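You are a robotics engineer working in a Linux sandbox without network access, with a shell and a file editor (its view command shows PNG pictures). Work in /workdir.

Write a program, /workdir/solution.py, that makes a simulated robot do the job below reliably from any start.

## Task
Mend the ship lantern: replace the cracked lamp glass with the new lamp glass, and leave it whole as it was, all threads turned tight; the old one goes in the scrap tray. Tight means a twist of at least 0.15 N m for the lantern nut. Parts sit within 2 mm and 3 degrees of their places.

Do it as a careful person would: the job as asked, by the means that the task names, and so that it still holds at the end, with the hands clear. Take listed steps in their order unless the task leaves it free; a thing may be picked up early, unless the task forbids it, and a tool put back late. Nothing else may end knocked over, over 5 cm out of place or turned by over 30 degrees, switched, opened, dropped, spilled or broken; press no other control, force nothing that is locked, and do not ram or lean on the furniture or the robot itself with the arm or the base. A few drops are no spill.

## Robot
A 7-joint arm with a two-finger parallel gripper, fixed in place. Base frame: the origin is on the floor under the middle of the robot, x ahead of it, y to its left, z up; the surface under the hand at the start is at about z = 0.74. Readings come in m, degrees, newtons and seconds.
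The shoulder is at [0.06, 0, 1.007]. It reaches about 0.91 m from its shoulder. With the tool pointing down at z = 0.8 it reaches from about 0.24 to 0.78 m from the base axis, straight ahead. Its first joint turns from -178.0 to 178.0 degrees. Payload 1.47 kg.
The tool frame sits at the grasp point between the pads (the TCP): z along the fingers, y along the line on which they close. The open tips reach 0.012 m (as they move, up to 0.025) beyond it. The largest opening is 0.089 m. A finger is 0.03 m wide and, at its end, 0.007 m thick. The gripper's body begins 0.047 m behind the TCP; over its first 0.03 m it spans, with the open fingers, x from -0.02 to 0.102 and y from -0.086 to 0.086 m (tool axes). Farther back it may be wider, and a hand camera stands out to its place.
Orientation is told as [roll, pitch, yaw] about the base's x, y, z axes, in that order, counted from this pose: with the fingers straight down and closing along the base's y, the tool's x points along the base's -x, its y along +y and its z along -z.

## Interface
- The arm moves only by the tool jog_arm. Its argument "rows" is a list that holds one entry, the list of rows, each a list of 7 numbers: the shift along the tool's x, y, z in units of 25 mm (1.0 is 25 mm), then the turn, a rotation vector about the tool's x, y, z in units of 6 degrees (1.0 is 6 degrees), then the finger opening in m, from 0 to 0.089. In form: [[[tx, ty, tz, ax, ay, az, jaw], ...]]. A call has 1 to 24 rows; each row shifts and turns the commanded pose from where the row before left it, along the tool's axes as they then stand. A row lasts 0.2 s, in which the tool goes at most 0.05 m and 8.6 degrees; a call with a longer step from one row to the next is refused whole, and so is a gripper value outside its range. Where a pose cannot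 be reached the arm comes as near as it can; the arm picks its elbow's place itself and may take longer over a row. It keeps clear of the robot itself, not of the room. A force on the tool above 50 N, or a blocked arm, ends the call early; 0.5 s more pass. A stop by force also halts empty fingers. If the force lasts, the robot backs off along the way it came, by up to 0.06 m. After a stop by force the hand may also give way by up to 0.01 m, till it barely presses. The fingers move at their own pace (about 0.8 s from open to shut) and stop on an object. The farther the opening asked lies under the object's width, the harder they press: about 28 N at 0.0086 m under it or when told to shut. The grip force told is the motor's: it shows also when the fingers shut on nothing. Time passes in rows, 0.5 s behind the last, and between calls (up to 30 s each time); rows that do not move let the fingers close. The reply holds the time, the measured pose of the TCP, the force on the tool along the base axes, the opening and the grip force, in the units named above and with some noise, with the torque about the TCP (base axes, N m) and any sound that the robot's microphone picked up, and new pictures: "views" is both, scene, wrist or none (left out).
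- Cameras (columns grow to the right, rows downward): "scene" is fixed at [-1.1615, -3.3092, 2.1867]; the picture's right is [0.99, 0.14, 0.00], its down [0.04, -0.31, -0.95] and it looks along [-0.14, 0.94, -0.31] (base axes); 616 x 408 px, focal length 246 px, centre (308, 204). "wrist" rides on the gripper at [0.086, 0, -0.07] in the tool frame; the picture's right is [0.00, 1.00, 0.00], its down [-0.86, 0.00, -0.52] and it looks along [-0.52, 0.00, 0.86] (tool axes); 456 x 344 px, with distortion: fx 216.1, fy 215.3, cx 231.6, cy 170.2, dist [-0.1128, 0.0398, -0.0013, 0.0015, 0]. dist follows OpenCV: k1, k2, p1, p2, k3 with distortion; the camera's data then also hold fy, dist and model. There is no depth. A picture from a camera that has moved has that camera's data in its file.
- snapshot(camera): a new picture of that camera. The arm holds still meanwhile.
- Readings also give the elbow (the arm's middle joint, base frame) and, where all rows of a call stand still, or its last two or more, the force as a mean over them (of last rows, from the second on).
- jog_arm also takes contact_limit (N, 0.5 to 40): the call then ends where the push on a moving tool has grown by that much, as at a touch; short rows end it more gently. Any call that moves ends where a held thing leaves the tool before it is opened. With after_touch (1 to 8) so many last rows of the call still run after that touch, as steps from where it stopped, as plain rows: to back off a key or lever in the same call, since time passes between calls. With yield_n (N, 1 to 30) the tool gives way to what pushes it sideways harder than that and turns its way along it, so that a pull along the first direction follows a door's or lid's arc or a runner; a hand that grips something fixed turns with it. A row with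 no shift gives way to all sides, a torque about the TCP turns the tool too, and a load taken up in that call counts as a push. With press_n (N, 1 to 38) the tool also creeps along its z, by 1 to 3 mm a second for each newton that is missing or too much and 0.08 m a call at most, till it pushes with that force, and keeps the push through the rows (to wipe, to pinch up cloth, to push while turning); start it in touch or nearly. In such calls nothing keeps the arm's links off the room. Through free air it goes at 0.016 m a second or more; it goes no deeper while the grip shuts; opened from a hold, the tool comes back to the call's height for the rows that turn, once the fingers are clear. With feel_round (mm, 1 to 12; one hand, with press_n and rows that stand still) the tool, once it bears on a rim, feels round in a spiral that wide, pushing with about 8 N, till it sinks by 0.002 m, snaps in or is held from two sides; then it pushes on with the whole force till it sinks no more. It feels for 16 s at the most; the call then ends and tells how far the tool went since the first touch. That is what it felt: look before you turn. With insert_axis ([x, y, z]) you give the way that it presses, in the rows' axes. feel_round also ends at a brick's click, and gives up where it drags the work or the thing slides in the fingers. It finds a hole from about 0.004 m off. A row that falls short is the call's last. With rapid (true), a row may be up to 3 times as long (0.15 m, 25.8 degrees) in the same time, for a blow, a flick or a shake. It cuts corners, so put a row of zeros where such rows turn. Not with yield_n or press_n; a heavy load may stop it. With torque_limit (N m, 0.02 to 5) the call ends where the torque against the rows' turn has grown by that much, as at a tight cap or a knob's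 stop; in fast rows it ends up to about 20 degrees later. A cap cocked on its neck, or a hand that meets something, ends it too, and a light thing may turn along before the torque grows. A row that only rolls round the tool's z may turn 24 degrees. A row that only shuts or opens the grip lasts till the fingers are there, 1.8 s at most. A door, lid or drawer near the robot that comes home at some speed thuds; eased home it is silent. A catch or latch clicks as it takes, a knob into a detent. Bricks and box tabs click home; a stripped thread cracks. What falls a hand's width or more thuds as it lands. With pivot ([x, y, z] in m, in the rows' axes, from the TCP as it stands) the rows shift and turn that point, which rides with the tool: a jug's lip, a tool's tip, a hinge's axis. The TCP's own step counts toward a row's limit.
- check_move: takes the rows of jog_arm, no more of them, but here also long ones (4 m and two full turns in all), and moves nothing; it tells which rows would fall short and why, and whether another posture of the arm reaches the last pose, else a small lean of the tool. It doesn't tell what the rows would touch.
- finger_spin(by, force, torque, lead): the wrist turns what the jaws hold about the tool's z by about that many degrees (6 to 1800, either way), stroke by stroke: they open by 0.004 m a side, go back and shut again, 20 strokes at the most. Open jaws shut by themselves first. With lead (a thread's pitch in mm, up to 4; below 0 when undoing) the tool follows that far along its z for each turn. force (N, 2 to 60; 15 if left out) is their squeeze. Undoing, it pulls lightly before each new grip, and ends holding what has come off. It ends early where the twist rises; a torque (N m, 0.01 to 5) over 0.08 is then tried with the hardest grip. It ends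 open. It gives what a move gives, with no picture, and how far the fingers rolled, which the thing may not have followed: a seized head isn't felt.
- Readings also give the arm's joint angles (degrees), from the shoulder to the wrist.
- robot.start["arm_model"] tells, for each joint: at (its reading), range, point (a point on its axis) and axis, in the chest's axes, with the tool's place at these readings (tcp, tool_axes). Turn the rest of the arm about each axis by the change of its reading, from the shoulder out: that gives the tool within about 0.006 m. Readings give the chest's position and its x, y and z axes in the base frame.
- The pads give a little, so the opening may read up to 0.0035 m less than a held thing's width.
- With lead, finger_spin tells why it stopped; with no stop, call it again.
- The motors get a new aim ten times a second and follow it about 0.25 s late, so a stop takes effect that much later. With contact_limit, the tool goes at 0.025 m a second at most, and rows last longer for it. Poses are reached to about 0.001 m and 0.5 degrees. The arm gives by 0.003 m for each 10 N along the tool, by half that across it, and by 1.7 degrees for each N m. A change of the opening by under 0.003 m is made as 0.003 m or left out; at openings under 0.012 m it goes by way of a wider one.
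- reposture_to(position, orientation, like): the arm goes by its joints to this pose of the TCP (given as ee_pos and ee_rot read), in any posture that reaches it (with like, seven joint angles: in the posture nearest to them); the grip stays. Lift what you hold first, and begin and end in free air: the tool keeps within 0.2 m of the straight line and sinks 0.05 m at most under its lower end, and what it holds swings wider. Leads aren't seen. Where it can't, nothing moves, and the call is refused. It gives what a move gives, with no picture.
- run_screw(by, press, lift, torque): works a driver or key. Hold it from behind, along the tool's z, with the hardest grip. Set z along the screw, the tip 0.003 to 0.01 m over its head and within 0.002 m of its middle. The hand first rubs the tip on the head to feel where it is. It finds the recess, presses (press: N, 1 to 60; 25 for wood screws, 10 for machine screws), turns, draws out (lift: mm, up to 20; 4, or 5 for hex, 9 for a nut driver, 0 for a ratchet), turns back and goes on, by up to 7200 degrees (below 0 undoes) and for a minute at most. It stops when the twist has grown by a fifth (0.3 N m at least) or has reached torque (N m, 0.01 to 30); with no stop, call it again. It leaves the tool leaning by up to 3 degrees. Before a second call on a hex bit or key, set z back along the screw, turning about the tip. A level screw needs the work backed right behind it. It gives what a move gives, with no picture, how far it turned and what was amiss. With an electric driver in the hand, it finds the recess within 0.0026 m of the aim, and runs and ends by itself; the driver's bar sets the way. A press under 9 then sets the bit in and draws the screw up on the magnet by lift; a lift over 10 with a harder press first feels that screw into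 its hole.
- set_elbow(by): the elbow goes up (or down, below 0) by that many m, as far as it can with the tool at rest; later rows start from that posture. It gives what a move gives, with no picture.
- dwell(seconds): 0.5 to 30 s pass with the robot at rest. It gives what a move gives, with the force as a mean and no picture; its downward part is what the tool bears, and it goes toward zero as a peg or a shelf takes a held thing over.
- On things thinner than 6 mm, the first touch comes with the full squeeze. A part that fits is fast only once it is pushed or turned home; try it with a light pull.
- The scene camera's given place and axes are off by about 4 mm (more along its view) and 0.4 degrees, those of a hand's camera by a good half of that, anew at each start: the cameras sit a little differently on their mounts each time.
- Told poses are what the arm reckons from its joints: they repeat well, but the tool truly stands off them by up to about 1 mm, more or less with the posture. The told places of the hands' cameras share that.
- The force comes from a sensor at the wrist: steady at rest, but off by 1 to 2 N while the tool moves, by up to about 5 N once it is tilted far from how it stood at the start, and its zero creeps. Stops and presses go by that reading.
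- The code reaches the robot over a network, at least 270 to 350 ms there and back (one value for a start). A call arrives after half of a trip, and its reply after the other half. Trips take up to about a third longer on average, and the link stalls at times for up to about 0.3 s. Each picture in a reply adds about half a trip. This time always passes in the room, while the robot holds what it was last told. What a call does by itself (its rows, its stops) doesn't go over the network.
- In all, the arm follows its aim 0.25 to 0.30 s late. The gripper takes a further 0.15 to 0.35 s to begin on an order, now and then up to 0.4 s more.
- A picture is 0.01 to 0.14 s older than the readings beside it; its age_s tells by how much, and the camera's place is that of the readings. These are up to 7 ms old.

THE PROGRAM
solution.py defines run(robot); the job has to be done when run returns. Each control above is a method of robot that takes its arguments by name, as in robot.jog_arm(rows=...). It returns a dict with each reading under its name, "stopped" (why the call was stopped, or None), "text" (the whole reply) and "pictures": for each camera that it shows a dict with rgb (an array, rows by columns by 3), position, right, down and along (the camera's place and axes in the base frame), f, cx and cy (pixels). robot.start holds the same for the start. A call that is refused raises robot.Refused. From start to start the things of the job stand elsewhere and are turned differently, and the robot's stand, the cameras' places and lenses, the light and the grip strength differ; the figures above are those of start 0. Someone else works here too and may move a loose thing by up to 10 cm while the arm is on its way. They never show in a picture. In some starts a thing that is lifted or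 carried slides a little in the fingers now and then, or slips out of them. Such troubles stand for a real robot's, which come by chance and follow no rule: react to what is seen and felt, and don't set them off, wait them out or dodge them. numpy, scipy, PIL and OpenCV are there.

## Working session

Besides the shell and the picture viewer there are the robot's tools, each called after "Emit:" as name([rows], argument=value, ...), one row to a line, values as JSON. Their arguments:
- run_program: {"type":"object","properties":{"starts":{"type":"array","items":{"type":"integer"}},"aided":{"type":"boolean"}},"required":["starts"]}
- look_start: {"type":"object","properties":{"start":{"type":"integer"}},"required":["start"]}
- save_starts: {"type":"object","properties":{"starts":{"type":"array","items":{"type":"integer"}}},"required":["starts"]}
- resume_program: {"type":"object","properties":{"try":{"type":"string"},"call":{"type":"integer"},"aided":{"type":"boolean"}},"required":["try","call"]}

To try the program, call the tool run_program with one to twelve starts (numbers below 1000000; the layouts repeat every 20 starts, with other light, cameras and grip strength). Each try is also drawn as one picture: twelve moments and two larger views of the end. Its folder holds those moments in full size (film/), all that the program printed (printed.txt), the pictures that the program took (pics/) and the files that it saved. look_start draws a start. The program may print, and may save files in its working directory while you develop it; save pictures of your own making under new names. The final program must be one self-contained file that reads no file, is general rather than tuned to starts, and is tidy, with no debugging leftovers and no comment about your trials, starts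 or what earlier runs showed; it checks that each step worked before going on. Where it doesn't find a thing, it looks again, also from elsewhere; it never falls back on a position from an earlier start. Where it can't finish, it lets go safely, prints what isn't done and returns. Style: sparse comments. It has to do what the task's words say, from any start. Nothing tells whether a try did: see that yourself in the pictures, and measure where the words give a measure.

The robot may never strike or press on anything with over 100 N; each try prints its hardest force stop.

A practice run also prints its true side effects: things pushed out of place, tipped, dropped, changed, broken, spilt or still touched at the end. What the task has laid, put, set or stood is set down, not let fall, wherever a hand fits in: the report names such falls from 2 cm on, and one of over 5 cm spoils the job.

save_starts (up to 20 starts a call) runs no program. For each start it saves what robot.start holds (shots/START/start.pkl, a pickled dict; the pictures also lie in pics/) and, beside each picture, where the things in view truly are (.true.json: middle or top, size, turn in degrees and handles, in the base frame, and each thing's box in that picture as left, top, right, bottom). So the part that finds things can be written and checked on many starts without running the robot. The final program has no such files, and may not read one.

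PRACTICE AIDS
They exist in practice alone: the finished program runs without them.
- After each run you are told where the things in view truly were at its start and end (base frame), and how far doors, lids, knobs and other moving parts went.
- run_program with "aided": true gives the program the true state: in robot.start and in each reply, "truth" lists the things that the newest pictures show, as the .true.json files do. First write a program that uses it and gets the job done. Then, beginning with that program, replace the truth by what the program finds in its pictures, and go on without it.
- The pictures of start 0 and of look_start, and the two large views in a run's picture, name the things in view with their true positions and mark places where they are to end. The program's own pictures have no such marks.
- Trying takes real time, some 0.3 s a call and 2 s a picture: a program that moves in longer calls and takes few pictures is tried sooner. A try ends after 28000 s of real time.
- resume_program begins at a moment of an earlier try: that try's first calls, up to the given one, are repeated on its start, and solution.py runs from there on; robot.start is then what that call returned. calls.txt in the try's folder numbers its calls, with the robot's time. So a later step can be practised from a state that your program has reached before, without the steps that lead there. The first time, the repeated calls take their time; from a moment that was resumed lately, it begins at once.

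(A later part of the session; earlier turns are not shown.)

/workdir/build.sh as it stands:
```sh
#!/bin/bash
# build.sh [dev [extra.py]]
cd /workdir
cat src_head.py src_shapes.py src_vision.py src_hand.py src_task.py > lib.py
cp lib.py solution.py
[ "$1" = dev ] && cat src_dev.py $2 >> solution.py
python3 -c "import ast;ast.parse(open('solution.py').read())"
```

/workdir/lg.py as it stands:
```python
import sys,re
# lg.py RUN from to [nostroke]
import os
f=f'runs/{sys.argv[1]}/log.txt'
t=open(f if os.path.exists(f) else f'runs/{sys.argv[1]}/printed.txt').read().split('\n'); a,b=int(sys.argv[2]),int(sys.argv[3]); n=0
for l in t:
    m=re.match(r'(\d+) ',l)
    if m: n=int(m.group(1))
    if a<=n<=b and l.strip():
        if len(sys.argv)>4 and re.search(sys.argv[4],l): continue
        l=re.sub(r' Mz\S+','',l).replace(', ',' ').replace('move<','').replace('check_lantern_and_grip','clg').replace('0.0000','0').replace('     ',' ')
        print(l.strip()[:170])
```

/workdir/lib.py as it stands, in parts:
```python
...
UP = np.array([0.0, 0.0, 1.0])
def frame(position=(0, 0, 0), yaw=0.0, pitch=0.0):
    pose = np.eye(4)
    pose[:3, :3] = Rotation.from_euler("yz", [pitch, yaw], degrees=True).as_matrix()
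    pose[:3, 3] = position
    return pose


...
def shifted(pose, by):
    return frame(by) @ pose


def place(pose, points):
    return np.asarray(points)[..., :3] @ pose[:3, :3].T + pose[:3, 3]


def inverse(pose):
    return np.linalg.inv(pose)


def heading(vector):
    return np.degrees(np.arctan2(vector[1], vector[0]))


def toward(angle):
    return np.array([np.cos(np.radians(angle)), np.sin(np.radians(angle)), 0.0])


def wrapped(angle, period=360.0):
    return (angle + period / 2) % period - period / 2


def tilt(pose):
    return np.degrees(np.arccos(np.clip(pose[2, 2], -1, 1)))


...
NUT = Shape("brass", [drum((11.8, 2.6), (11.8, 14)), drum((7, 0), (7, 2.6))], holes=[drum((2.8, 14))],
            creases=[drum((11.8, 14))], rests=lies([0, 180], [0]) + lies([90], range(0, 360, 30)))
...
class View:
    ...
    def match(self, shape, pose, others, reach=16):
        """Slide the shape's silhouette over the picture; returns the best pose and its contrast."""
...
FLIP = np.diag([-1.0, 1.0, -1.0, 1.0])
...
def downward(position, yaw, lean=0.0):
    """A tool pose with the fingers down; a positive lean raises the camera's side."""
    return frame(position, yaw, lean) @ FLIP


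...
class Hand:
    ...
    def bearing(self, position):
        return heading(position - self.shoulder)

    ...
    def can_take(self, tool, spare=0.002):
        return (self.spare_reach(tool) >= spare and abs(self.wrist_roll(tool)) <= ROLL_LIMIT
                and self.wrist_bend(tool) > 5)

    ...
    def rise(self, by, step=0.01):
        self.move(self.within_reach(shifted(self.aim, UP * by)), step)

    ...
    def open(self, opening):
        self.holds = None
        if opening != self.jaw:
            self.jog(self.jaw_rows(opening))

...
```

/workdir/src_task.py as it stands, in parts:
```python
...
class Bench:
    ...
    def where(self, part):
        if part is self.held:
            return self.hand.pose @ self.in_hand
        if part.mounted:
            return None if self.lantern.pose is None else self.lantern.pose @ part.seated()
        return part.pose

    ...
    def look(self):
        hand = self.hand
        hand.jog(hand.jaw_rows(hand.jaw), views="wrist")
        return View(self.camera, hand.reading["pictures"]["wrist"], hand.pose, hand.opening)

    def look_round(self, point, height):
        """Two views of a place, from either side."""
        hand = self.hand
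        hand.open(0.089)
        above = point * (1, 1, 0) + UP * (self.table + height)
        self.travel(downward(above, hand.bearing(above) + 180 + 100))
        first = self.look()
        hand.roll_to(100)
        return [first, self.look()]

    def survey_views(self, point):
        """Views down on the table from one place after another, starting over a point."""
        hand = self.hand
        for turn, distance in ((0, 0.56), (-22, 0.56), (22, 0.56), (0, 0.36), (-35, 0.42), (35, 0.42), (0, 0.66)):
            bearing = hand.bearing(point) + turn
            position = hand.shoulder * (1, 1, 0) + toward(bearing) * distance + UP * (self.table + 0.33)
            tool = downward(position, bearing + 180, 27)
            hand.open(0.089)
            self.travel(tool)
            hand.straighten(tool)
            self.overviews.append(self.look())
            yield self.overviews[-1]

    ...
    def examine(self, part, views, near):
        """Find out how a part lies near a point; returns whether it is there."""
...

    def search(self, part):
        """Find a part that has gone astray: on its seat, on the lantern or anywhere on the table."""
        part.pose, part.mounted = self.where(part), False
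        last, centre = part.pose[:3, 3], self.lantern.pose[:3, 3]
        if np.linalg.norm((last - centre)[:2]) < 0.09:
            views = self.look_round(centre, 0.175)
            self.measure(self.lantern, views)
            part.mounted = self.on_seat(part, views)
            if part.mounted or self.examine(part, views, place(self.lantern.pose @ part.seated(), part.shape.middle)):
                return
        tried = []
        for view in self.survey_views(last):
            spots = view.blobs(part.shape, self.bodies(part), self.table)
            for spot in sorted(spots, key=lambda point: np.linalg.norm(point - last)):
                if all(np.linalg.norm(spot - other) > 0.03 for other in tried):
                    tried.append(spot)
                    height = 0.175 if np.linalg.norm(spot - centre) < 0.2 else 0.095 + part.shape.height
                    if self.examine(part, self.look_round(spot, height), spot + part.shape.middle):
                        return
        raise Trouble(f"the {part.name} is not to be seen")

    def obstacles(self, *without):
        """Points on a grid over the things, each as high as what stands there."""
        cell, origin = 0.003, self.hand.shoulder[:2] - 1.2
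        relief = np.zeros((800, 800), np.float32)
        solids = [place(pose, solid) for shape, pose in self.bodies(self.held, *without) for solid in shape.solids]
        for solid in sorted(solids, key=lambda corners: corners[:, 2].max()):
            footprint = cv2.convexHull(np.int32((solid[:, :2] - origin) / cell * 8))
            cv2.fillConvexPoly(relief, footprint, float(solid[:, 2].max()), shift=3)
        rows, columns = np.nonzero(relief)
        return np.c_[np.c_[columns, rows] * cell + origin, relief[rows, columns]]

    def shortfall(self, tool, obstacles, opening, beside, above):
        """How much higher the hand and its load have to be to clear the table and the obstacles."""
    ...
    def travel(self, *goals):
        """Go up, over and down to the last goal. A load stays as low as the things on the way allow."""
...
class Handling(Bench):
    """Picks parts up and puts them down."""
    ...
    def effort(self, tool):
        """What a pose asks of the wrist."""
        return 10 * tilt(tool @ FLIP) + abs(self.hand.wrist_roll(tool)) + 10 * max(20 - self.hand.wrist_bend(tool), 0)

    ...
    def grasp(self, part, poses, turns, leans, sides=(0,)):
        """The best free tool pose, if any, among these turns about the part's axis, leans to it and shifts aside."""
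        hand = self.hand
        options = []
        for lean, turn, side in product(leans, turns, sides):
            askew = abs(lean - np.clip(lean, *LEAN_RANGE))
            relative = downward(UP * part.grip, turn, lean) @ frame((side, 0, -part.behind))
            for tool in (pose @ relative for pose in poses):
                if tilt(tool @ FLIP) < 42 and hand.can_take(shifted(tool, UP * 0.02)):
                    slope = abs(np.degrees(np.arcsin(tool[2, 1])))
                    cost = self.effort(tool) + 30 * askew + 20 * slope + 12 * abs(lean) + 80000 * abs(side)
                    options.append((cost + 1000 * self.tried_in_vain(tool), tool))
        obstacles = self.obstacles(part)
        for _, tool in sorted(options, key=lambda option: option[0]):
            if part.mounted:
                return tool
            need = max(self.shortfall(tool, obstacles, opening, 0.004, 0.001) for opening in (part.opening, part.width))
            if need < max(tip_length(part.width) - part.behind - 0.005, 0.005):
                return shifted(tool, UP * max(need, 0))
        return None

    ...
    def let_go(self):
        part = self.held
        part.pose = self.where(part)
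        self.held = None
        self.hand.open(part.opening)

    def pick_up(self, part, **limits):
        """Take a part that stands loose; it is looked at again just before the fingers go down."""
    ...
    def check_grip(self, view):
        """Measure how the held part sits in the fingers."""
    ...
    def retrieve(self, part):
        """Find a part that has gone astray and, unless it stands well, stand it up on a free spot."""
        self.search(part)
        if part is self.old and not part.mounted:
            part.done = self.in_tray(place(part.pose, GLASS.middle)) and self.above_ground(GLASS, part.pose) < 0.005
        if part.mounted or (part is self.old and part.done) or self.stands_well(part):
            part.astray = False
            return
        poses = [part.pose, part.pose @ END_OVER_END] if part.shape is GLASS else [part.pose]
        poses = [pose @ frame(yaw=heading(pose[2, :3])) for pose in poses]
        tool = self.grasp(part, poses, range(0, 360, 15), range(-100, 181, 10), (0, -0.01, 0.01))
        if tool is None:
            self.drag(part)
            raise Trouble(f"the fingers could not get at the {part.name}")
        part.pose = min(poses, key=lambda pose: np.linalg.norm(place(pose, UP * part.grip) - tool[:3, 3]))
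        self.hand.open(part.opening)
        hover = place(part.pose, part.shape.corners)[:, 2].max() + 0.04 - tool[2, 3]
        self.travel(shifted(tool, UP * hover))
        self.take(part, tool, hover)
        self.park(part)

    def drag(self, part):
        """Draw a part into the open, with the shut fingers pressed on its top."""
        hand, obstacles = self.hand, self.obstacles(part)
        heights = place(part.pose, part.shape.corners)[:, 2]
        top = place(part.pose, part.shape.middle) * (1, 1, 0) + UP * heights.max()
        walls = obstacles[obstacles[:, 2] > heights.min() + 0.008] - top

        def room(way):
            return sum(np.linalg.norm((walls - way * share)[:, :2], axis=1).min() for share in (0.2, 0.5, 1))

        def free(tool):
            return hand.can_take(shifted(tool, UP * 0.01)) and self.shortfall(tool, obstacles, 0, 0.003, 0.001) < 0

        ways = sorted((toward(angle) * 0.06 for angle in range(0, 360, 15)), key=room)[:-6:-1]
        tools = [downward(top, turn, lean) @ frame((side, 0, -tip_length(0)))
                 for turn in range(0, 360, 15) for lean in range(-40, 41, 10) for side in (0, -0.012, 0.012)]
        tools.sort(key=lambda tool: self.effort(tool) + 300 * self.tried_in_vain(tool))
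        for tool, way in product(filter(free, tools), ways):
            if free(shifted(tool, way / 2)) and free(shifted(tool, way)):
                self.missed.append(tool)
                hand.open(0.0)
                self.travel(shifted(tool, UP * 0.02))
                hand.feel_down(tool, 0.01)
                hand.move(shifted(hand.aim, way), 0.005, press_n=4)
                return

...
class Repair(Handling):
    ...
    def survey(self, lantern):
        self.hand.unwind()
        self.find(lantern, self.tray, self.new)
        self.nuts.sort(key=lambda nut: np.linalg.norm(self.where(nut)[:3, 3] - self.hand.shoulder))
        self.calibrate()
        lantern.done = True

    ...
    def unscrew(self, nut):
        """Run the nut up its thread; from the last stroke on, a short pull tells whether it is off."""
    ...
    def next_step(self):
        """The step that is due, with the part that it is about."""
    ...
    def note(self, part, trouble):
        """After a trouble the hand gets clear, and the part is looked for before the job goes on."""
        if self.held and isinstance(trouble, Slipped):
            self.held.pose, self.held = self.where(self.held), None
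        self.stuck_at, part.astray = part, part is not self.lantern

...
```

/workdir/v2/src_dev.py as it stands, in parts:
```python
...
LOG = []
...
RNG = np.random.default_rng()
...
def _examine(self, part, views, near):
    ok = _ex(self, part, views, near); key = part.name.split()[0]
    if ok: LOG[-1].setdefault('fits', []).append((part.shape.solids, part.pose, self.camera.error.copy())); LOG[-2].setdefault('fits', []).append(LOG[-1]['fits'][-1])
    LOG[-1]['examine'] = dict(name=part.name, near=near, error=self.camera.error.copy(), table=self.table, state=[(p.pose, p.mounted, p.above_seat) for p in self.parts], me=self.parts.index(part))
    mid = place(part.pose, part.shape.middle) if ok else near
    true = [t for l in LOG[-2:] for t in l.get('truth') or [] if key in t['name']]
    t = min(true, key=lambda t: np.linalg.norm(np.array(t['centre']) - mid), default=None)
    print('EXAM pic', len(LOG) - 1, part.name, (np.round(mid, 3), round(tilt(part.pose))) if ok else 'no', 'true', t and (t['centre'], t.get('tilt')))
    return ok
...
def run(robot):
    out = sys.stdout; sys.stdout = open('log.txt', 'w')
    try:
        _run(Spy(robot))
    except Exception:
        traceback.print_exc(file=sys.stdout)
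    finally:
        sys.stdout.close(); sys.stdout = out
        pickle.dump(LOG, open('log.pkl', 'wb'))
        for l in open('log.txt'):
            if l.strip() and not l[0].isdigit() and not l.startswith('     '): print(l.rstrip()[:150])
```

```bash
cd /workdir && cat ov.py; python3 lg.py 024_start116 330 400
```

```text
# ov.py RUN idx,idx ncols [box]  : undistorted picture with the fitted outlines
import pickle,sys
from lib import *
def load(run):
    L=pickle.load(open(f'runs/{run}/log.pkl','rb'))
    T=frame(L[0]['pos']); T[:3,:3]=Rotation.from_euler('xyz',L[0]['rot'],degrees=True).as_matrix(); T=T@FLIP
    cam=Camera(L[0]['pics']['wrist'],T); L[0]['tool']=T
    for l in L[1:]:
        if 'pos' in l:
            T=frame(l['pos']); T[:3,:3]=Rotation.from_euler('xyz',l['rot'],degrees=True).as_matrix(); l['tool']=T@FLIP
        else:
            p=l['pics']['wrist']; E=frame(p['position']-np.array([0.821,1.385,-0.836])/1000)
            E[:3,:3]=Rotation.from_rotvec([0.0716,-0.0456,-0.0901],degrees=True).as_matrix()@Rotation.from_matrix(np.c_[p['right'],p['down'],p['along']]).as_matrix()
            M=frame([.08564,0,-.07036]); M[:3,:3]=Rotation.from_matrix([[0,-.85601,-.51696],[1,0,0],[0,-.51696,.85601]]).as_matrix()
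            l['tool']=E@inverse(M)
    return L,cam
def view(L,cam,i): return View(cam,L[i]['pics']['wrist'],L[i]['tool'],L[i]['w'])
def draw(v,items,box,s,label=''):
    im=cv2.resize(np.clip(v.rgb-6,0,255).astype(np.uint8)[box[1]:box[3],box[0]:box[2],::-1],None,fx=s,fy=s,interpolation=cv2.INTER_CUBIC)
    for solids,p,col in items:
        for so in solids:
            px=(v.project(place(p,so))-box[:2]+0.5)*s-0.5
            cv2.polylines(im,[cv2.convexHull(np.int32(px*8))],True,col,1,cv2.LINE_AA,3)
    cv2.putText(im,label,(5,20),0,0.6,(0,255,255),2)
    return im
def grid(ims,nc):
    while len(ims)%nc: ims.append(ims[0]*0)
    cv2.imwrite('my/a.png',np.vstack([np.hstack(ims[i:i+nc]) for i in range(0,len(ims),nc)]))
if __name__=='__main__':
    L,cam=load(sys.argv[1]); nc=int(sys.argv[3]); box=np.array([int(x) for x in sys.argv[4].split(',')] if len(sys.argv)>4 else [110,60,410,340])
    ims=[]
    for i in map(int,sys.argv[2].split(',')):
        v=view(L,cam,i); fits=L[i].get('fits',[])
        if fits: cam.error=fits[-1][2]
        ims.append(draw(v,[(f[0],f[1],(255,255,0)) for f in fits]+[(fingers(L[i]['w'])[::3],v.tool,(255,0,255))],box,1500/nc/(box[2]-box[0]),'%d %s'%(i,L[i]['tag'])))
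    grid(ims,nc)
330 783s travel<look_round<search [0.2893 -0.4938 0.9152] [0.3 0.2 -145.1] F[-0.2 0.5 -0.5] w0.0887/0 J[-88 18 25 104 -9 59 -94]
331 PIC 70 look_round<search<retrieve [0.2892 -0.4936 0.9153] w0.0887 F[0.0 0.0 -0.6]
332 787s roll_to<look_round<search [0.2885 -0.4942 0.9148] [0.0 -0.1 14.8] F[-0.2 0.1 -0.7] w0.0887/0 J[-66 17 0 104 0 59 100]
333 PIC 71 look_round<search<retrieve [0.2891 -0.4938 0.9146] w0.0887 F[-0.2 0.3 -0.5]
EXAM pic 71 nut (array([ 0.29  -0.492  0.751]) 90) true ([0.288 -0.493 0.752] 90)
334 791s open<retrieve<SCENARIO [0.2891 -0.4938 0.9146] [0.0 -0.1 15.0] F[-0.1 0.2 -0.5] w0.0352/0 J[-66 17 0 104 0 59 100]
335 794s travel<retrieve<SCENARIO [0.2785 -0.4988 0.8039] [-0.3 -39.6 25.3] F[-0.2 0.7 -1.7] w0.0352/0 J[-90 35 12 102 37 60 52]
336 795s take<_take<retrieve [0.2773 -0.4991 0.8027] [-0.2 -39.5 25.0] F[-0.4 0.8 -1.8] w0.0352/0 J[-90 35 12 102 36 60 52]
337 797s feel_down<take<_take [0.2777 -0.499 0.7712] [-0.2 -39.5 25.0] F[-0.5 1.0 -1.7] w0.0352/0 J[-90 39 12 101 37 58 50]
338 798s grip<take<_take [0.2776 -0.4988 0.7713] [-0.2 -39.5 25.0] F[-0.4 1.0 -1.7] w0.0232/26 J[-90 39 12 102 37 58 50]
339 800s rise<take<_take [0.2777 -0.4988 0.7866] [-0.2 -39.5 25.0] F[-0.7 1.0 -2.5] w0.0232/26 J[-90 37 12 102 37 59 51]
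340 804s travel<carry_over<park [0.3136 -0.4646 0.7803] [-0.4 50.1 26.1] F[-1.7 -2.1 2.8] w0.0232/26 J[-25 43 -23 101 -36 63 133]
341 806s feel_down<set_down<park [0.314 -0.4636 0.7673] [-0.1 50.2 26.3] F[-1.9 -1.4 3.3] w0.0232/26 J[-25 44 -23 100 -35 62 133] TOUCH
342 808s open<let_go<set_down [0.314 -0.4636 0.7673] [-0.1 50.2 26.3] F[-1.8 -1.6 3.0] w0.0352/0 J[-25 44 -23 100 -35 62 133]
343 809s rise<set_down<park [0.3137 -0.4639 0.8025] [-0.1 50.1 26.4] F[-1.8 -1.1 2.9] w0.0352/0 J[-24 40 -24 102 -35 64 131]
344 811s open<survey_views<search [0.3139 -0.4636 0.8026] [-0.2 50.1 26.4] F[-2.0 -1.5 2.7] w0.0887/0 J[-24 40 -24 102 -35 64 131]
345 814s travel<survey_views<search [0.3094 -0.501 1.0705] [-0.2 27.0 116.4] F[-2.0 0.6 0.9] w0.0887/0 J[-27 -5 -35 114 -4 43 3]
346 PIC 72 survey_views<search<retrieve [0.3094 -0.501 1.07] w0.0887 F[-1.8 0.7 0.8]
TRUE nut[0.3 -0.472 0.747] y-87 t180
347 819s travel<look_round<search [0.2997 -0.4717 0.9149] [0.1 0.0 -142.9] F[-0.1 0.2 -0.4] w0.0887/0 J[-33 16 -33 108 10 58 -107]
348 PIC 73 look_round<search<retrieve [0.2996 -0.4719 0.9151] w0.0887 F[-0.1 0.2 -0.3]
349 823s roll_to<look_round<search [0.2992 -0.4719 0.9151] [-0.2 -0.1 16.9] F[0.2 0.3 -0.5] w0.0887/0 J[-8 27 -64 107 27 62 81]
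350 PIC 74 look_round<search<retrieve [0.2994 -0.472 0.9151] w0.0887 F[0.3 0.0 -0.2]
EXAM pic 74 nut (array([ 0.3   -0.472  0.747]) 173) true ([0.3 -0.472 0.747] 180)
351 828s open<retrieve<SCENARIO [0.2994 -0.472 0.9151] [-0.2 -0.1 16.9] F[0.3 0.2 -0.3] w0.0352/0 J[-8 27 -63 107 27 62 81]
352 833s travel<retrieve<SCENARIO [0.3002 -0.4681 0.8276] [-1.4 -9.6 -152.2] F[-0.6 -0.1 0.3] w0.0352/0 J[-34 24 -27 112 2 48 -89]
353 836s travel<retrieve<SCENARIO [0.2999 -0.4667 0.7946] [-1.7 -13.6 -81.0] F[-0.7 0.2 0.6] w0.0352/0 J[-48 20 -14 128 -5 21 -155]
354 837s take<_take<retrieve [0.3 -0.4668 0.795] [-1.7 -13.7 -81.1] F[-0.8 0.2 0.6] w0.0352/0 J[-48 20 -14 128 -5 21 -155]
355 839s feel_down<take<_take [0.3004 -0.4666 0.7703] [-1.7 -13.6 -81.1] F[-0.7 0.2 0.6] w0.0352/0 J[-48 24 -13 128 -4 17 -154]
356 841s grip<take<_take [0.3003 -0.4666 0.7706] [-1.7 -13.7 -81.1] F[-0.9 0.3 0.7] w0.0248/28 J[-48 24 -13 128 -4 17 -154]
357 843s rise<take<_take [0.3003 -0.4668 0.7863] [-1.7 -13.7 -81.1] F[-0.9 0.0 0.1] w0.0248/28 J[-48 21 -14 128 -5 19 -154]
358 846s travel<carry_over<park [0.2719 -0.4999 0.7773] [0.5 60.1 -154.6] F[-1.1 1.0 -2.3] w0.0248/28 J[-86 48 -2 91 56 82 -143]
359 849s feel_down<set_down<park [0.2716 -0.5003 0.7656] [0.5 60.0 -154.6] F[-1.5 1.0 -0.7] w0.0248/27 J[-86 50 -2 90 56 81 -144] TOUCH
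360 850s open<let_go<set_down [0.2716 -0.5003 0.7656] [0.5 60.0 -154.6] F[-1.3 1.1 -1.7] w0.0348/0 J[-86 50 -2 90 56 81 -144]
361 852s rise<set_down<park [0.2716 -0.4999 0.8009] [0.4 59.9 -154.6] F[-1.3 1.0 -1.8] w0.0348/0 J[-86 45 -2 92 56 83 -142]
362 854s open<survey_views<search [0.2718 -0.5 0.8009] [0.5 60.0 -154.6] F[-1.4 0.8 -1.8] w0.0887/0 J[-86 46 -2 92 56 83 -142]
363 857s travel<survey_views<search [0.2907 -0.5106 1.0693] [-0.3 27.1 114.2] F[-1.9 0.2 0.8] w0.0887/0 J[-68 -4 2 115 1 42 0]
364 PIC 75 survey_views<search<retrieve [0.2912 -0.5099 1.0696] w0.0887 F[-1.9 0.5 1.0]
TRUE nut[0.289 -0.496 0.752] y113 t90
365 862s travel<look_round<search [0.29 -0.4962 0.9153] [0.0 0.2 -144.8] F[0.0 -0.1 0.0] w0.0887/0 J[-70 17 5 104 -2 59 -99]
366 PIC 76 look_round<search<retrieve [0.29 -0.4962 0.9153] w0.0887 F[-0.1 0.1 -0.2]
367 866s roll_to<look_round<search [0.2896 -0.496 0.9154] [-0.1 -0.1 14.5] F[-0.3 0.4 -0.3] w0.0887/0 J[-48 18 -19 104 7 59 96]
368 PIC 77 look_round<search<retrieve [0.2896 -0.496 0.9154] w0.0887 F[-0.2 0.2 -0.2]
EXAM pic 77 nut (array([ 0.292 -0.495  0.75 ]) 90) true ([0.289 -0.496 0.752] 90)
369 870s open<retrieve<SCENARIO [0.2896 -0.496 0.9154] [-0.1 -0.1 14.9] F[-0.1 0.3 -0.3] w0.0348/0 J[-48 18 -19 104 7 59 95]
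370 872s travel<retrieve<SCENARIO [0.2792 -0.501 0.8019] [-0.4 -39.8 22.9] F[-0.8 1.0 -1.5] w0.0348/0 J[-74 35 -8 102 49 65 47]
371 873s take<_take<retrieve [0.2792 -0.501 0.8023] [-0.4 -39.8 22.9] F[-0.7 1.1 -1.6] w0.0348/0 J[-74 35 -8 102 49 65 47]
372 876s feel_down<take<_take [0.2793 -0.5013 0.771] [-0.4 -39.8 22.9] F[-0.6 0.9 -1.6] w0.0348/0 J[-74 38 -7 101 50 63 44]
373 877s grip<take<_take [0.2793 -0.5012 0.7711] [-0.4 -39.8 22.9] F[-0.5 0.8 -1.5] w0.0232/27 J[-74 38 -7 101 50 63 44]
374 879s rise<take<_take [0.2796 -0.5008 0.7871] [-0.4 -39.8 22.9] F[-0.5 0.8 -2.0] w0.0232/27 J[-73 36 -8 102 50 64 46]
375 882s travel<carry_over<park [0.3143 -0.4645 0.7801] [-0.3 50.0 26.2] F[-2.0 -1.6 2.3] w0.0232/27 J[-9 50 -42 102 -19 57 122]
376 885s feel_down<set_down<park [0.3144 -0.4639 0.7678] [-0.3 49.9 26.2] F[-2.1 -1.3 3.2] w0.0232/27 J[-10 51 -41 102 -18 56 123] TOUCH
377 887s open<let_go<set_down [0.3144 -0.4639 0.7677] [-0.3 49.9 26.2] F[-2.1 -1.4 2.8] w0.0352/0 J[-10 51 -41 102 -18 56 123]
378 888s rise<set_down<park [0.3143 -0.4636 0.8023] [-0.2 49.9 26.2] F[-2.0 -1.9 2.7] w0.0352/0 J[-8 47 -43 103 -20 59 121]
379 890s open<survey_views<search [0.3144 -0.464 0.8025] [-0.3 49.9 26.2] F[-2.1 -1.6 2.8] w0.0885/0 J[-8 47 -43 103 -20 59 121]
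380 894s travel<survey_views<search [0.3104 -0.5012 1.0701] [0.0 27.2 116.6] F[-1.9 0.3 0.8] w0.0885/0 J[5 -10 -65 114 -14 43 10]
381 PIC 78 survey_views<search<retrieve [0.3103 -0.5013 1.0697] w0.0885 F[-2.0 0.5 1.0]
TRUE nut[0.297 -0.472 0.747] y-176 t180
382 899s travel<look_round<search [0.2976 -0.4711 0.9144] [0.2 0.1 -143.2] F[-0.5 0.1 -0.1] w0.0885/0 J[56 -35 -107 107 -36 67 -75]
383 PIC 79 look_round<search<retrieve [0.2977 -0.4711 0.9148] w0.0885 F[-0.2 0.0 -0.5]
384 903s roll_to<look_round<search [0.2983 -0.4717 0.9149] [0.0 -0.1 16.8] F[-0.5 0.2 -0.4] w0.0885/0 J[80 -18 -139 108 -14 59 110]
385 PIC 80 look_round<search<retrieve [0.2979 -0.4719 0.915] w0.0885 F[-0.2 0.1 -0.6]
EXAM pic 80 nut (array([ 0.298 -0.471  0.747]) 174) true ([0.297 -0.472 0.747] 180)
386 907s open<retrieve<SCENARIO [0.2979 -0.4719 0.915] [0.0 -0.1 16.9] F[-0.3 0.0 -0.6] w0.0352/0 J[79 -18 -139 108 -14 59 109]
387 913s travel<retrieve<SCENARIO [0.298 -0.4674 0.8242] [-0.1 -10.5 -151.9] F[-0.3 -0.2 0.3] w0.0352/0 J[68 -39 -119 111 -52 62 -54]
388 916s travel<retrieve<SCENARIO [0.2981 -0.4663 0.7938] [0.1 -13.7 -88.1] F[-0.8 0.4 0.7] w0.0352/0 J[56 -44 -113 122 -71 47 -106]
389 916s take<_take<retrieve [0.2977 -0.4668 0.7937] [0.2 -13.7 -88.4] F[-0.8 0.3 0.3] w0.0352/0 J[56 -44 -113 122 -71 47 -105]
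390 918s feel_down<take<_take [0.298 -0.4668 0.7696] [0.2 -13.7 -88.3] F[-0.9 0.1 0.6] w0.0352/0 J[58 -47 -116 121 -75 46 -103]
391 920s grip<take<_take [0.2981 -0.4665 0.7696] [0.2 -13.7 -88.3] F[-0.8 0.1 0.6] w0.0248/28 J[58 -47 -116 122 -75 46 -103]
392 922s rise<take<_take [0.298 -0.466 0.7859] [0.2 -13.7 -88.3] F[-1.1 0.2 0.0] w0.0248/28 J[56 -45 -114 122 -72 47 -105]
393 926s travel<carry_over<park [0.2722 -0.5007 0.7768] [0.0 60.1 -155.1] F[-1.5 1.0 -2.3] w0.0248/28 J[44 -81 -112 94 -15 63 -101]
394 928s feel_down<set_down<park [0.2718 -0.5005 0.7656] [-0.1 60.1 -155.1] F[-1.1 1.2 -1.6] w0.0248/28 J[44 -82 -113 93 -16 62 -102] TOUCH
395 930s open<let_go<set_down [0.2717 -0.5005 0.7656] [-0.1 60.1 -155.0] F[-1.4 1.2 -2.0] w0.0348/0 J[44 -82 -113 93 -16 62 -102]
396 931s rise<set_down<park [0.2723 -0.5002 0.8009] [0.0 60.0 -155.0] F[-1.3 0.9 -1.9] w0.0348/0 J[43 -79 -110 95 -15 64 -100]
397 933s open<survey_views<search [0.2725 -0.5002 0.8005] [-0.1 60.1 -155.0] F[-1.3 0.8 -2.1] w0.0887/0 J[43 -79 -110 95 -15 64 -100]
398 937s travel<survey_views<search [0.2909 -0.5101 1.0696] [-0.1 27.2 114.3] F[-1.7 0.4 0.5] w0.0887/0 J[-6 -8 -57 115 -10 43 7]
399 PIC 81 survey_views<search<retrieve [0.2914 -0.5099 1.0697] w0.0887 F[-1.7 0.5 0.9]
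TRUE nut[0.285 -0.49 0.752] y118 t90
400 942s travel<look_round<search [0.2861 -0.4897 0.915] [0.2 0.1 -145.3] F[-0.1 0.2 -0.2] w0.0887/0 J[-22 23 -49 105 20 61 -113]
```

```bash
cd /workdir && python3 ov.py 024_start116 70,71,76,77,73,74,32,33,35,36,38,39 4 222,125,302,205 && echo ok
```

```text
ok
```

View /workdir/my/a.png

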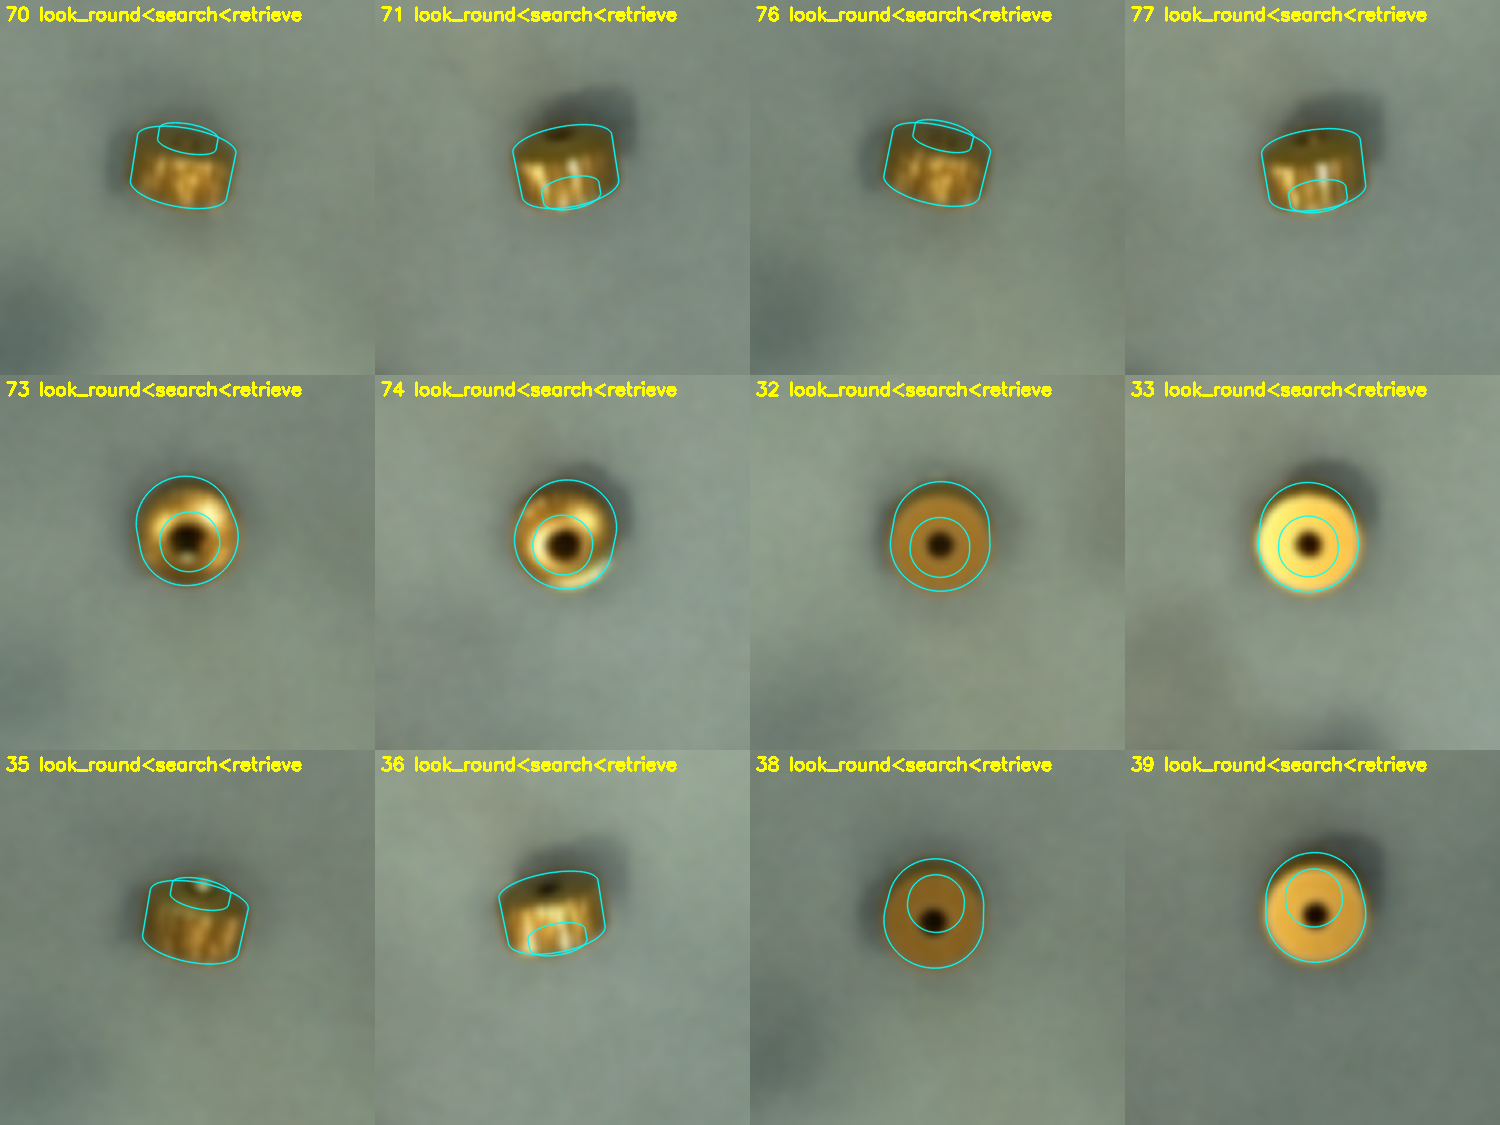

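```bash
cd /workdir && cat > t_dr.py <<'EOF'
import glob,re,sys,numpy as np
from lib import *
for f in sorted(sum((glob.glob(f'runs/{p}*/log.txt') for p in sys.argv[1:]),[])):
    L=open(f).read().split('\n'); nut=None
    for i,l in enumerate(L):
        m=re.match(r'EXAM pic \d+ nut \(array\(\[(.*?)\]\), (\d+)',l)
        if m: nut=np.array(eval(m.group(1))); tl=m.group(2)
        if re.match(r'\d+ \d+s drag<',l):
            def pose(l):
                a,b=re.findall(r'\[(.*?)\]',l)[:2]; p=frame(eval(a)); p[:3,:3]=Rotation.from_euler('xyz',eval(b),degrees=True).as_matrix(); return p@FLIP
            t0,t1=pose(L[i-1]),pose(l)
            nxt=next((np.array(eval(m.group(1))) for k in L[i:] for m in [re.match(r'EXAM pic \d+ nut \(array\(\[(.*?)\]\)',k)] if m),nut)
            low=t0[:3,0]*(1 if t0[2,0]<0 else -1); low[2]=0; low/=np.linalg.norm(low)
            tip=place(t0,(0,0,0.0245)); way=(t1[:3,3]-t0[:3,3]); 
            print(f[5:17],'tilt',tl,'lean %2.0f'%tilt(t0@FLIP),'tip toward low %5.1f'%(1000*(tip-nut)@low),'way vs low %4.0f'%abs(wrapped(heading(way)-heading(low))),'sank %4.1f'%(-1000*way[2]),'moved %4.0f'%(1000*np.linalg.norm((nxt-nut)[:2])))
EOF
python3 t_dr.py 023 024 | sort -k5,5n -k9,9n
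```

```text
023_start116 tilt 0 lean  0 tip toward low -12.5 way vs low  165 sank  4.0 moved   53
023_start112 tilt 164 lean  0 tip toward low -12.0 way vs low  149 sank -0.1 moved   52
023_start104 tilt 1 lean  0 tip toward low -11.5 way vs low  165 sank  3.1 moved   72
023_start102 tilt 2 lean  0 tip toward low -11.0 way vs low  179 sank  0.1 moved   58
023_start111 tilt 1 lean  0 tip toward low  10.9 way vs low   16 sank -0.1 moved   58
023_start116 tilt 91 lean  0 tip toward low  11.3 way vs low   45 sank 15.2 moved   10
023_start112 tilt 4 lean 10 tip toward low  -0.6 way vs low   61 sank  1.0 moved   51
024_start104 tilt 5 lean 10 tip toward low  10.6 way vs low   76 sank  0.8 moved   59
023_start112 tilt 3 lean 10 tip toward low  10.7 way vs low   15 sank 11.4 moved    1
023_start105 tilt 5 lean 10 tip toward low  10.9 way vs low   32 sank 10.9 moved    2
023_start105 tilt 2 lean 10 tip toward low  11.0 way vs low   46 sank 11.3 moved    5
024_start107 tilt 3 lean 10 tip toward low  11.0 way vs low   16 sank 11.2 moved    4
024_start112 tilt 3 lean 10 tip toward low  11.2 way vs low    0 sank 11.0 moved    2
024_start107 tilt 2 lean 10 tip toward low  11.3 way vs low   60 sank  7.7 moved   29
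024_start112 tilt 2 lean 10 tip toward low  11.4 way vs low   31 sank 11.0 moved    2
024_start112 tilt 3 lean 10 tip toward low  11.4 way vs low   32 sank 11.2 moved    2
023_start105 tilt 5 lean 10 tip toward low  11.5 way vs low   15 sank 11.3 moved    0
023_start112 tilt 0 lean 10 tip toward low  11.5 way vs low   15 sank 11.4 moved    1
023_start105 tilt 1 lean 10 tip toward low  11.6 way vs low   63 sank 10.9 moved    3
023_start112 tilt 1 lean 10 tip toward low  11.6 way vs low   61 sank  0.9 moved   53
023_start107 tilt 178 lean 10 tip toward low  11.9 way vs low   62 sank  0.1 moved   42
024_start107 tilt 3 lean 10 tip toward low  11.9 way vs low   61 sank  2.5 moved   59
023_start107 tilt 4 lean 10 tip toward low  12.0 way vs low   45 sank -0.2 moved   62
024_start107 tilt 2 lean 10 tip toward low  12.1 way vs low    0 sank 11.1 moved    2
023_start116 tilt 3 lean 10 tip toward low  12.3 way vs low   45 sank  0.9 moved   51
023_start109 tilt 1 lean 10 tip toward low  12.4 way vs low   47 sank 11.2 moved   10
023_start109 tilt 177 lean 10 tip toward low  12.4 way vs low   45 sank  0.6 moved   45
024_start112 tilt 2 lean 10 tip toward low  12.4 way vs low   46 sank 11.3 moved    0
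023_start102 tilt 1 lean 10 tip toward low  12.5 way vs low   16 sank 10.8 moved    7
023_start111 tilt 2 lean 10 tip toward low  12.6 way vs low   45 sank  0.6 moved   59
024_start112 tilt 3 lean 10 tip toward low  13.1 way vs low   61 sank  1.4 moved   57
023_start109 tilt 1 lean 10 tip toward low  13.4 way vs low   61 sank  1.0 moved   54
023_start116 tilt 2 lean 10 tip toward low  14.7 way vs low   76 sank  1.2 moved   56
024_start112 tilt 1 lean 20 tip toward low  10.8 way vs low   16 sank  8.4 moved    2
024_start112 tilt 3 lean 20 tip toward low  11.6 way vs low   17 sank  8.1 moved    1
```

```bash
cd /workdir && python3 - <<'EOF'
s=open('src_task.py').read()
s=s.replace("12 * abs(lean) + 80000 * abs(side)","12 * abs(lean) + 1e6 * abs(side)")
s=s.replace("key=room)[:-6:-1]","key=room)[:-10:-1]")
s=s.replace("""            if free(shifted(tool, way / 2)) and free(shifted(tool, way)):
""","""            slips_off = tool[:3, 2] @ way < -0.005
            if not slips_off and free(shifted(tool, way / 2)) and free(shifted(tool, way)):
""")
old=s[s.index("    def look_round(self"):s.index("    def survey_views")]
new='''    def look_round(self, point, height, roll=100):
        """Two views of a place, from either side, from as low as a height where there is room."""
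        hand = self.hand
        hand.open(0.089)
        above = point * (1, 1, 0) + UP * (self.table + height)
        views = []
        for angle in (wrapped(roll + 180), roll):
            tool = downward(above, hand.bearing(above) + 180 - np.clip(angle, -150, 150))
            self.travel(shifted(tool, UP * max(self.shortfall(tool, self.obstacles(), 0.089, 0.015, 0.015), 0)))
            views.append(self.look())
        return views

'''
s=s.replace(old,new)
old=s[s.index("        self.search(part)\n        if part is self.old"):s.index("        if part is self.old and not part.mounted:")]
new='''        self.search(part)
        if part.shape is NUT and not part.mounted:
            self.look_closely(part)
'''
s=s.replace(old,new)
s=s.replace('''    def obstacles(self, *without):''','''    def look_closely(self, nut):
        """Only its collar tells a nut's ends apart, and that shows best from close by and across its axis."""
        middle = place(nut.pose, NUT.middle)
        across = self.hand.bearing(middle) + 90 - heading(nut.pose[:3, 2])
        self.examine(nut, self.look_round(middle, 0.045, across % 180 if 45 < tilt(nut.pose) < 135 else 100), middle)

    def obstacles(self, *without):''')
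open('src_task.py','w').write(s)
EOF
./build.sh; awk 'length>120' lib.py; timeout 500 python3 t_side.py
```

```text
022_start107 10/- 1.3502254486083984 0.6624754489797287
0.047    -/-    -/-    -/-    -/-   10/- 10/S10   10/-   10/-    -/-    -/-    -/-    -/-
0.078    -/-    -/-   40/-   10/-  0/S10  0/S10   10/- 10/S10   10/-   10/-    0/-    -/-
0.085    -/-    -/-   20/-      G      G      G  0/S10      G      G      G   0/S0    -/-
0.092    -/-    -/-   30/-      G      G      G      G      G      G      G      G    -/-
0.1    -/-   10/-      G      G      G      G      G      G      G      G      G  -/S10
022_start104 0/- 1.2011480331420898 0.6608307650607208
0.047    -/-    -/-  -/S10    -/-    -/-    -/-   20/- 10/S10 10/S10   20/-    -/-    -/-
0.078    -/-    -/-    0/-    -/-   10/- 10/S10   10/-  0/S10  0/S10   10/-   20/-    -/-
0.085    -/-    -/-   0/S0      G      G      G  0/S10      G      G      G 20/S10    -/-
0.092    -/-    -/-      G   0/S0      G      G      G      G      G      G 20/S10    -/-
0.1    -/- 10/S10      G      G      G      G      G      G      G      G      G    -/-
021_start9 G 0.106231689453125 0.6734222595103808
0.047    -/-    -/-    -/-    -/- 10/S10 10/S10   10/-   30/-    -/-    -/-    -/-    -/-
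0.078    -/-    -/-    -/-   10/- 10/S10   0/S0   10/- 10/S10   10/-   10/-    -/-    -/-
0.085    -/-    -/-    -/-      G      G      G 10/S10      G      G      G    -/-    -/-
0.092    -/-    -/-   20/-      G      G      G      G      G      G      G    -/-    -/-
0.1    -/-    -/-   30/-      G      G      G      G      G      G      G      G    -/-
023_start105 10/S10 1.4368422031402588 0.6776146067123628
0.047    -/-    -/-    -/-    -/-   10/- 10/S10   10/-   10/-    -/-    -/-    -/-    -/-
0.078    -/-    -/-    -/-   10/-   10/-  0/S10   10/-  0/S10   10/-   10/-    -/-    -/-
0.085    -/-    -/-    -/-      G      G      G 10/S10      G      G      G    -/-    -/-
0.092    -/-    -/-   40/-      G      G      G      G      G      G      G    -/-    -/-
0.1    -/-    -/- 40/S40      G      G      G      G      G      G      G      G    -/-
```

```bash
cd /workdir && python3 - <<'EOF'
s=open('src_task.py').read()
s=s.replace('''        if part.shape is NUT and not part.mounted:
            self.look_closely(part)
''','')
old=s[s.index("    def look_closely(self"):s.index("    def obstacles(self")]
s=s.replace(old,'')
s=s.replace("def look_round(self, point, height, roll=100):","def look_round(self, part, point, height, roll=100):")
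s=s.replace('''        """Two views of a place, from either side, from as low as a height where there is room."""''','''        """Two views of a part's place from either side, from this height or as near to it as there is room."""''')
s=s.replace("self.shortfall(tool, self.obstacles(), 0.089, 0.015, 0.015)","self.shortfall(tool, self.obstacles(part), 0.089, 0.015, 0.015)")
s=s.replace("views = self.look_round(centre, 0.175)","views = self.look_round(part, centre, 0.175)")
s=s.replace("if part.mounted or self.examine(part, views, place(","if part.mounted or self.make_out(part, views, place(")
s=s.replace("if self.examine(part, self.look_round(spot, height), spot + part.shape.middle):","if self.make_out(part, self.look_round(part, spot, height), spot + part.shape.middle):")
s=s.replace('''    def search(self, part):''','''    def make_out(self, part, views, near):
        """Examine a part. Only its collar tells a nut's ends apart; it shows best from close by and across the axis."""
        found = self.examine(part, views, near)
        if found and part.shape is NUT:
            middle = place(part.pose, NUT.middle)
            roll = (self.hand.bearing(middle) + 90 - heading(part.pose[:3, 2])) % 180
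            views = views + self.look_round(part, middle, 0.045, roll if 45 < tilt(part.pose) < 135 else 100)
            self.examine(part, views, middle)
        return found

    def search(self, part):''')
open('src_task.py','w').write(s)
d=open('src_dev.py').read()
d=d.replace("dict(name=part.name, near=near,","dict(nv=len(views), name=part.name, near=near,")
d=d.replace("true = [t for l in LOG[-2:] for","true = [t for l in LOG[-len(views):] for")
d=d.replace("print('EXAM pic', len(LOG) - 1,","print('EXAM%s pic' % ('' if len(views) == 2 else '4'), len(LOG) - 1,")
open('src_dev.py','w').write(d)
EOF
cat > sc_near.py <<'EOF'
_dr = Handling.drag
def _drag(self, part):
    n = self.hand.robot.n; _dr(self, part); print('DRAG', 'call %d lean %.0f' % (self.hand.robot.n, tilt(self.hand.pose @ FLIP)) if self.hand.robot.n > n else 'impossible')
Handling.drag = _drag
_tk = Handling.take
def _take(self, part, tool, hover):
    off = place(inverse(tool), place(self.where(part), UP * part.grip))[0]
    if abs(off) > 0.008: print('SIDE GRASP call %d off %.0f lean %.0f' % (self.hand.robot.n, off * 1000, tilt(tool @ FLIP)))
    _tk(self, part, tool, hover)
Handling.take = _take
def SCENARIO(job):
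    hand = job.hand
    job.survey(job.lantern)
    nut = job.nuts[0]
    drops = fails = 0; t0 = hand.reading['time']
    for _ in range(80):
        step, part = job.next_step()
        try:
            if step.__name__ in ('get_clear', 'park', 'retrieve'):
                step(part); continue
            if drops: print('OK after %.0f s' % (hand.reading['time'] - t0))
            if drops == 6 or hand.reading['time'] > 1100: return
            if nut.mounted:
                job.unscrew(nut); hand.rise(0.013, 0.004); job.check_grip(job.look())
            else: job.pick_up(nut)
            c = job.lantern.pose[:3, 3]
            a = RNG.uniform(-100, 100); near = drops % 2
            r = RNG.uniform(0.066, 0.085) if near else RNG.uniform(0.09, 0.16)
            spot = c + toward(hand.bearing(c) + 180 + a) * r
            lean = 0 if near else RNG.uniform(25, 55)
            tools = [downward(spot + UP * (0.05 if near else 0.09), y, lean) for y in range(0, 360, 15)]
            obst = job.obstacles(); tools = [shifted(t, UP * max(0, job.shortfall(t, obst, 0.035, 0.006, 0.006))) for t in tools if hand.can_take(t, 0.02)]
            tool = min(tools, key=lambda t: t[2, 3] + 1e-5 * job.effort(t))
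            job.travel(tool); job.let_go(); nut.astray = True; job.stuck_at = nut
            drops += 1; fails = 0; t0 = hand.reading['time']
            print('--- drop a%.0f r%.0f z%.0f call %d' % (a, r * 1000, (tool[2, 3] - job.table - 0.029) * 1000, hand.robot.n))
        except Trouble as t:
            print(t); job.note(nut, t); fails += 1
            if fails > 5: print('FAILED'); return
EOF
sed -i "s/if l.strip() and not l\[0\].isdigit() and not l.startswith('     '): print/if l.strip() and not l[0].isdigit() and not l.startswith(('     ', 'EXAM pic')): print/" src_dev.py
./build.sh dev sc_near.py; awk 'length>120' lib.py
```

```text
(no output)
```

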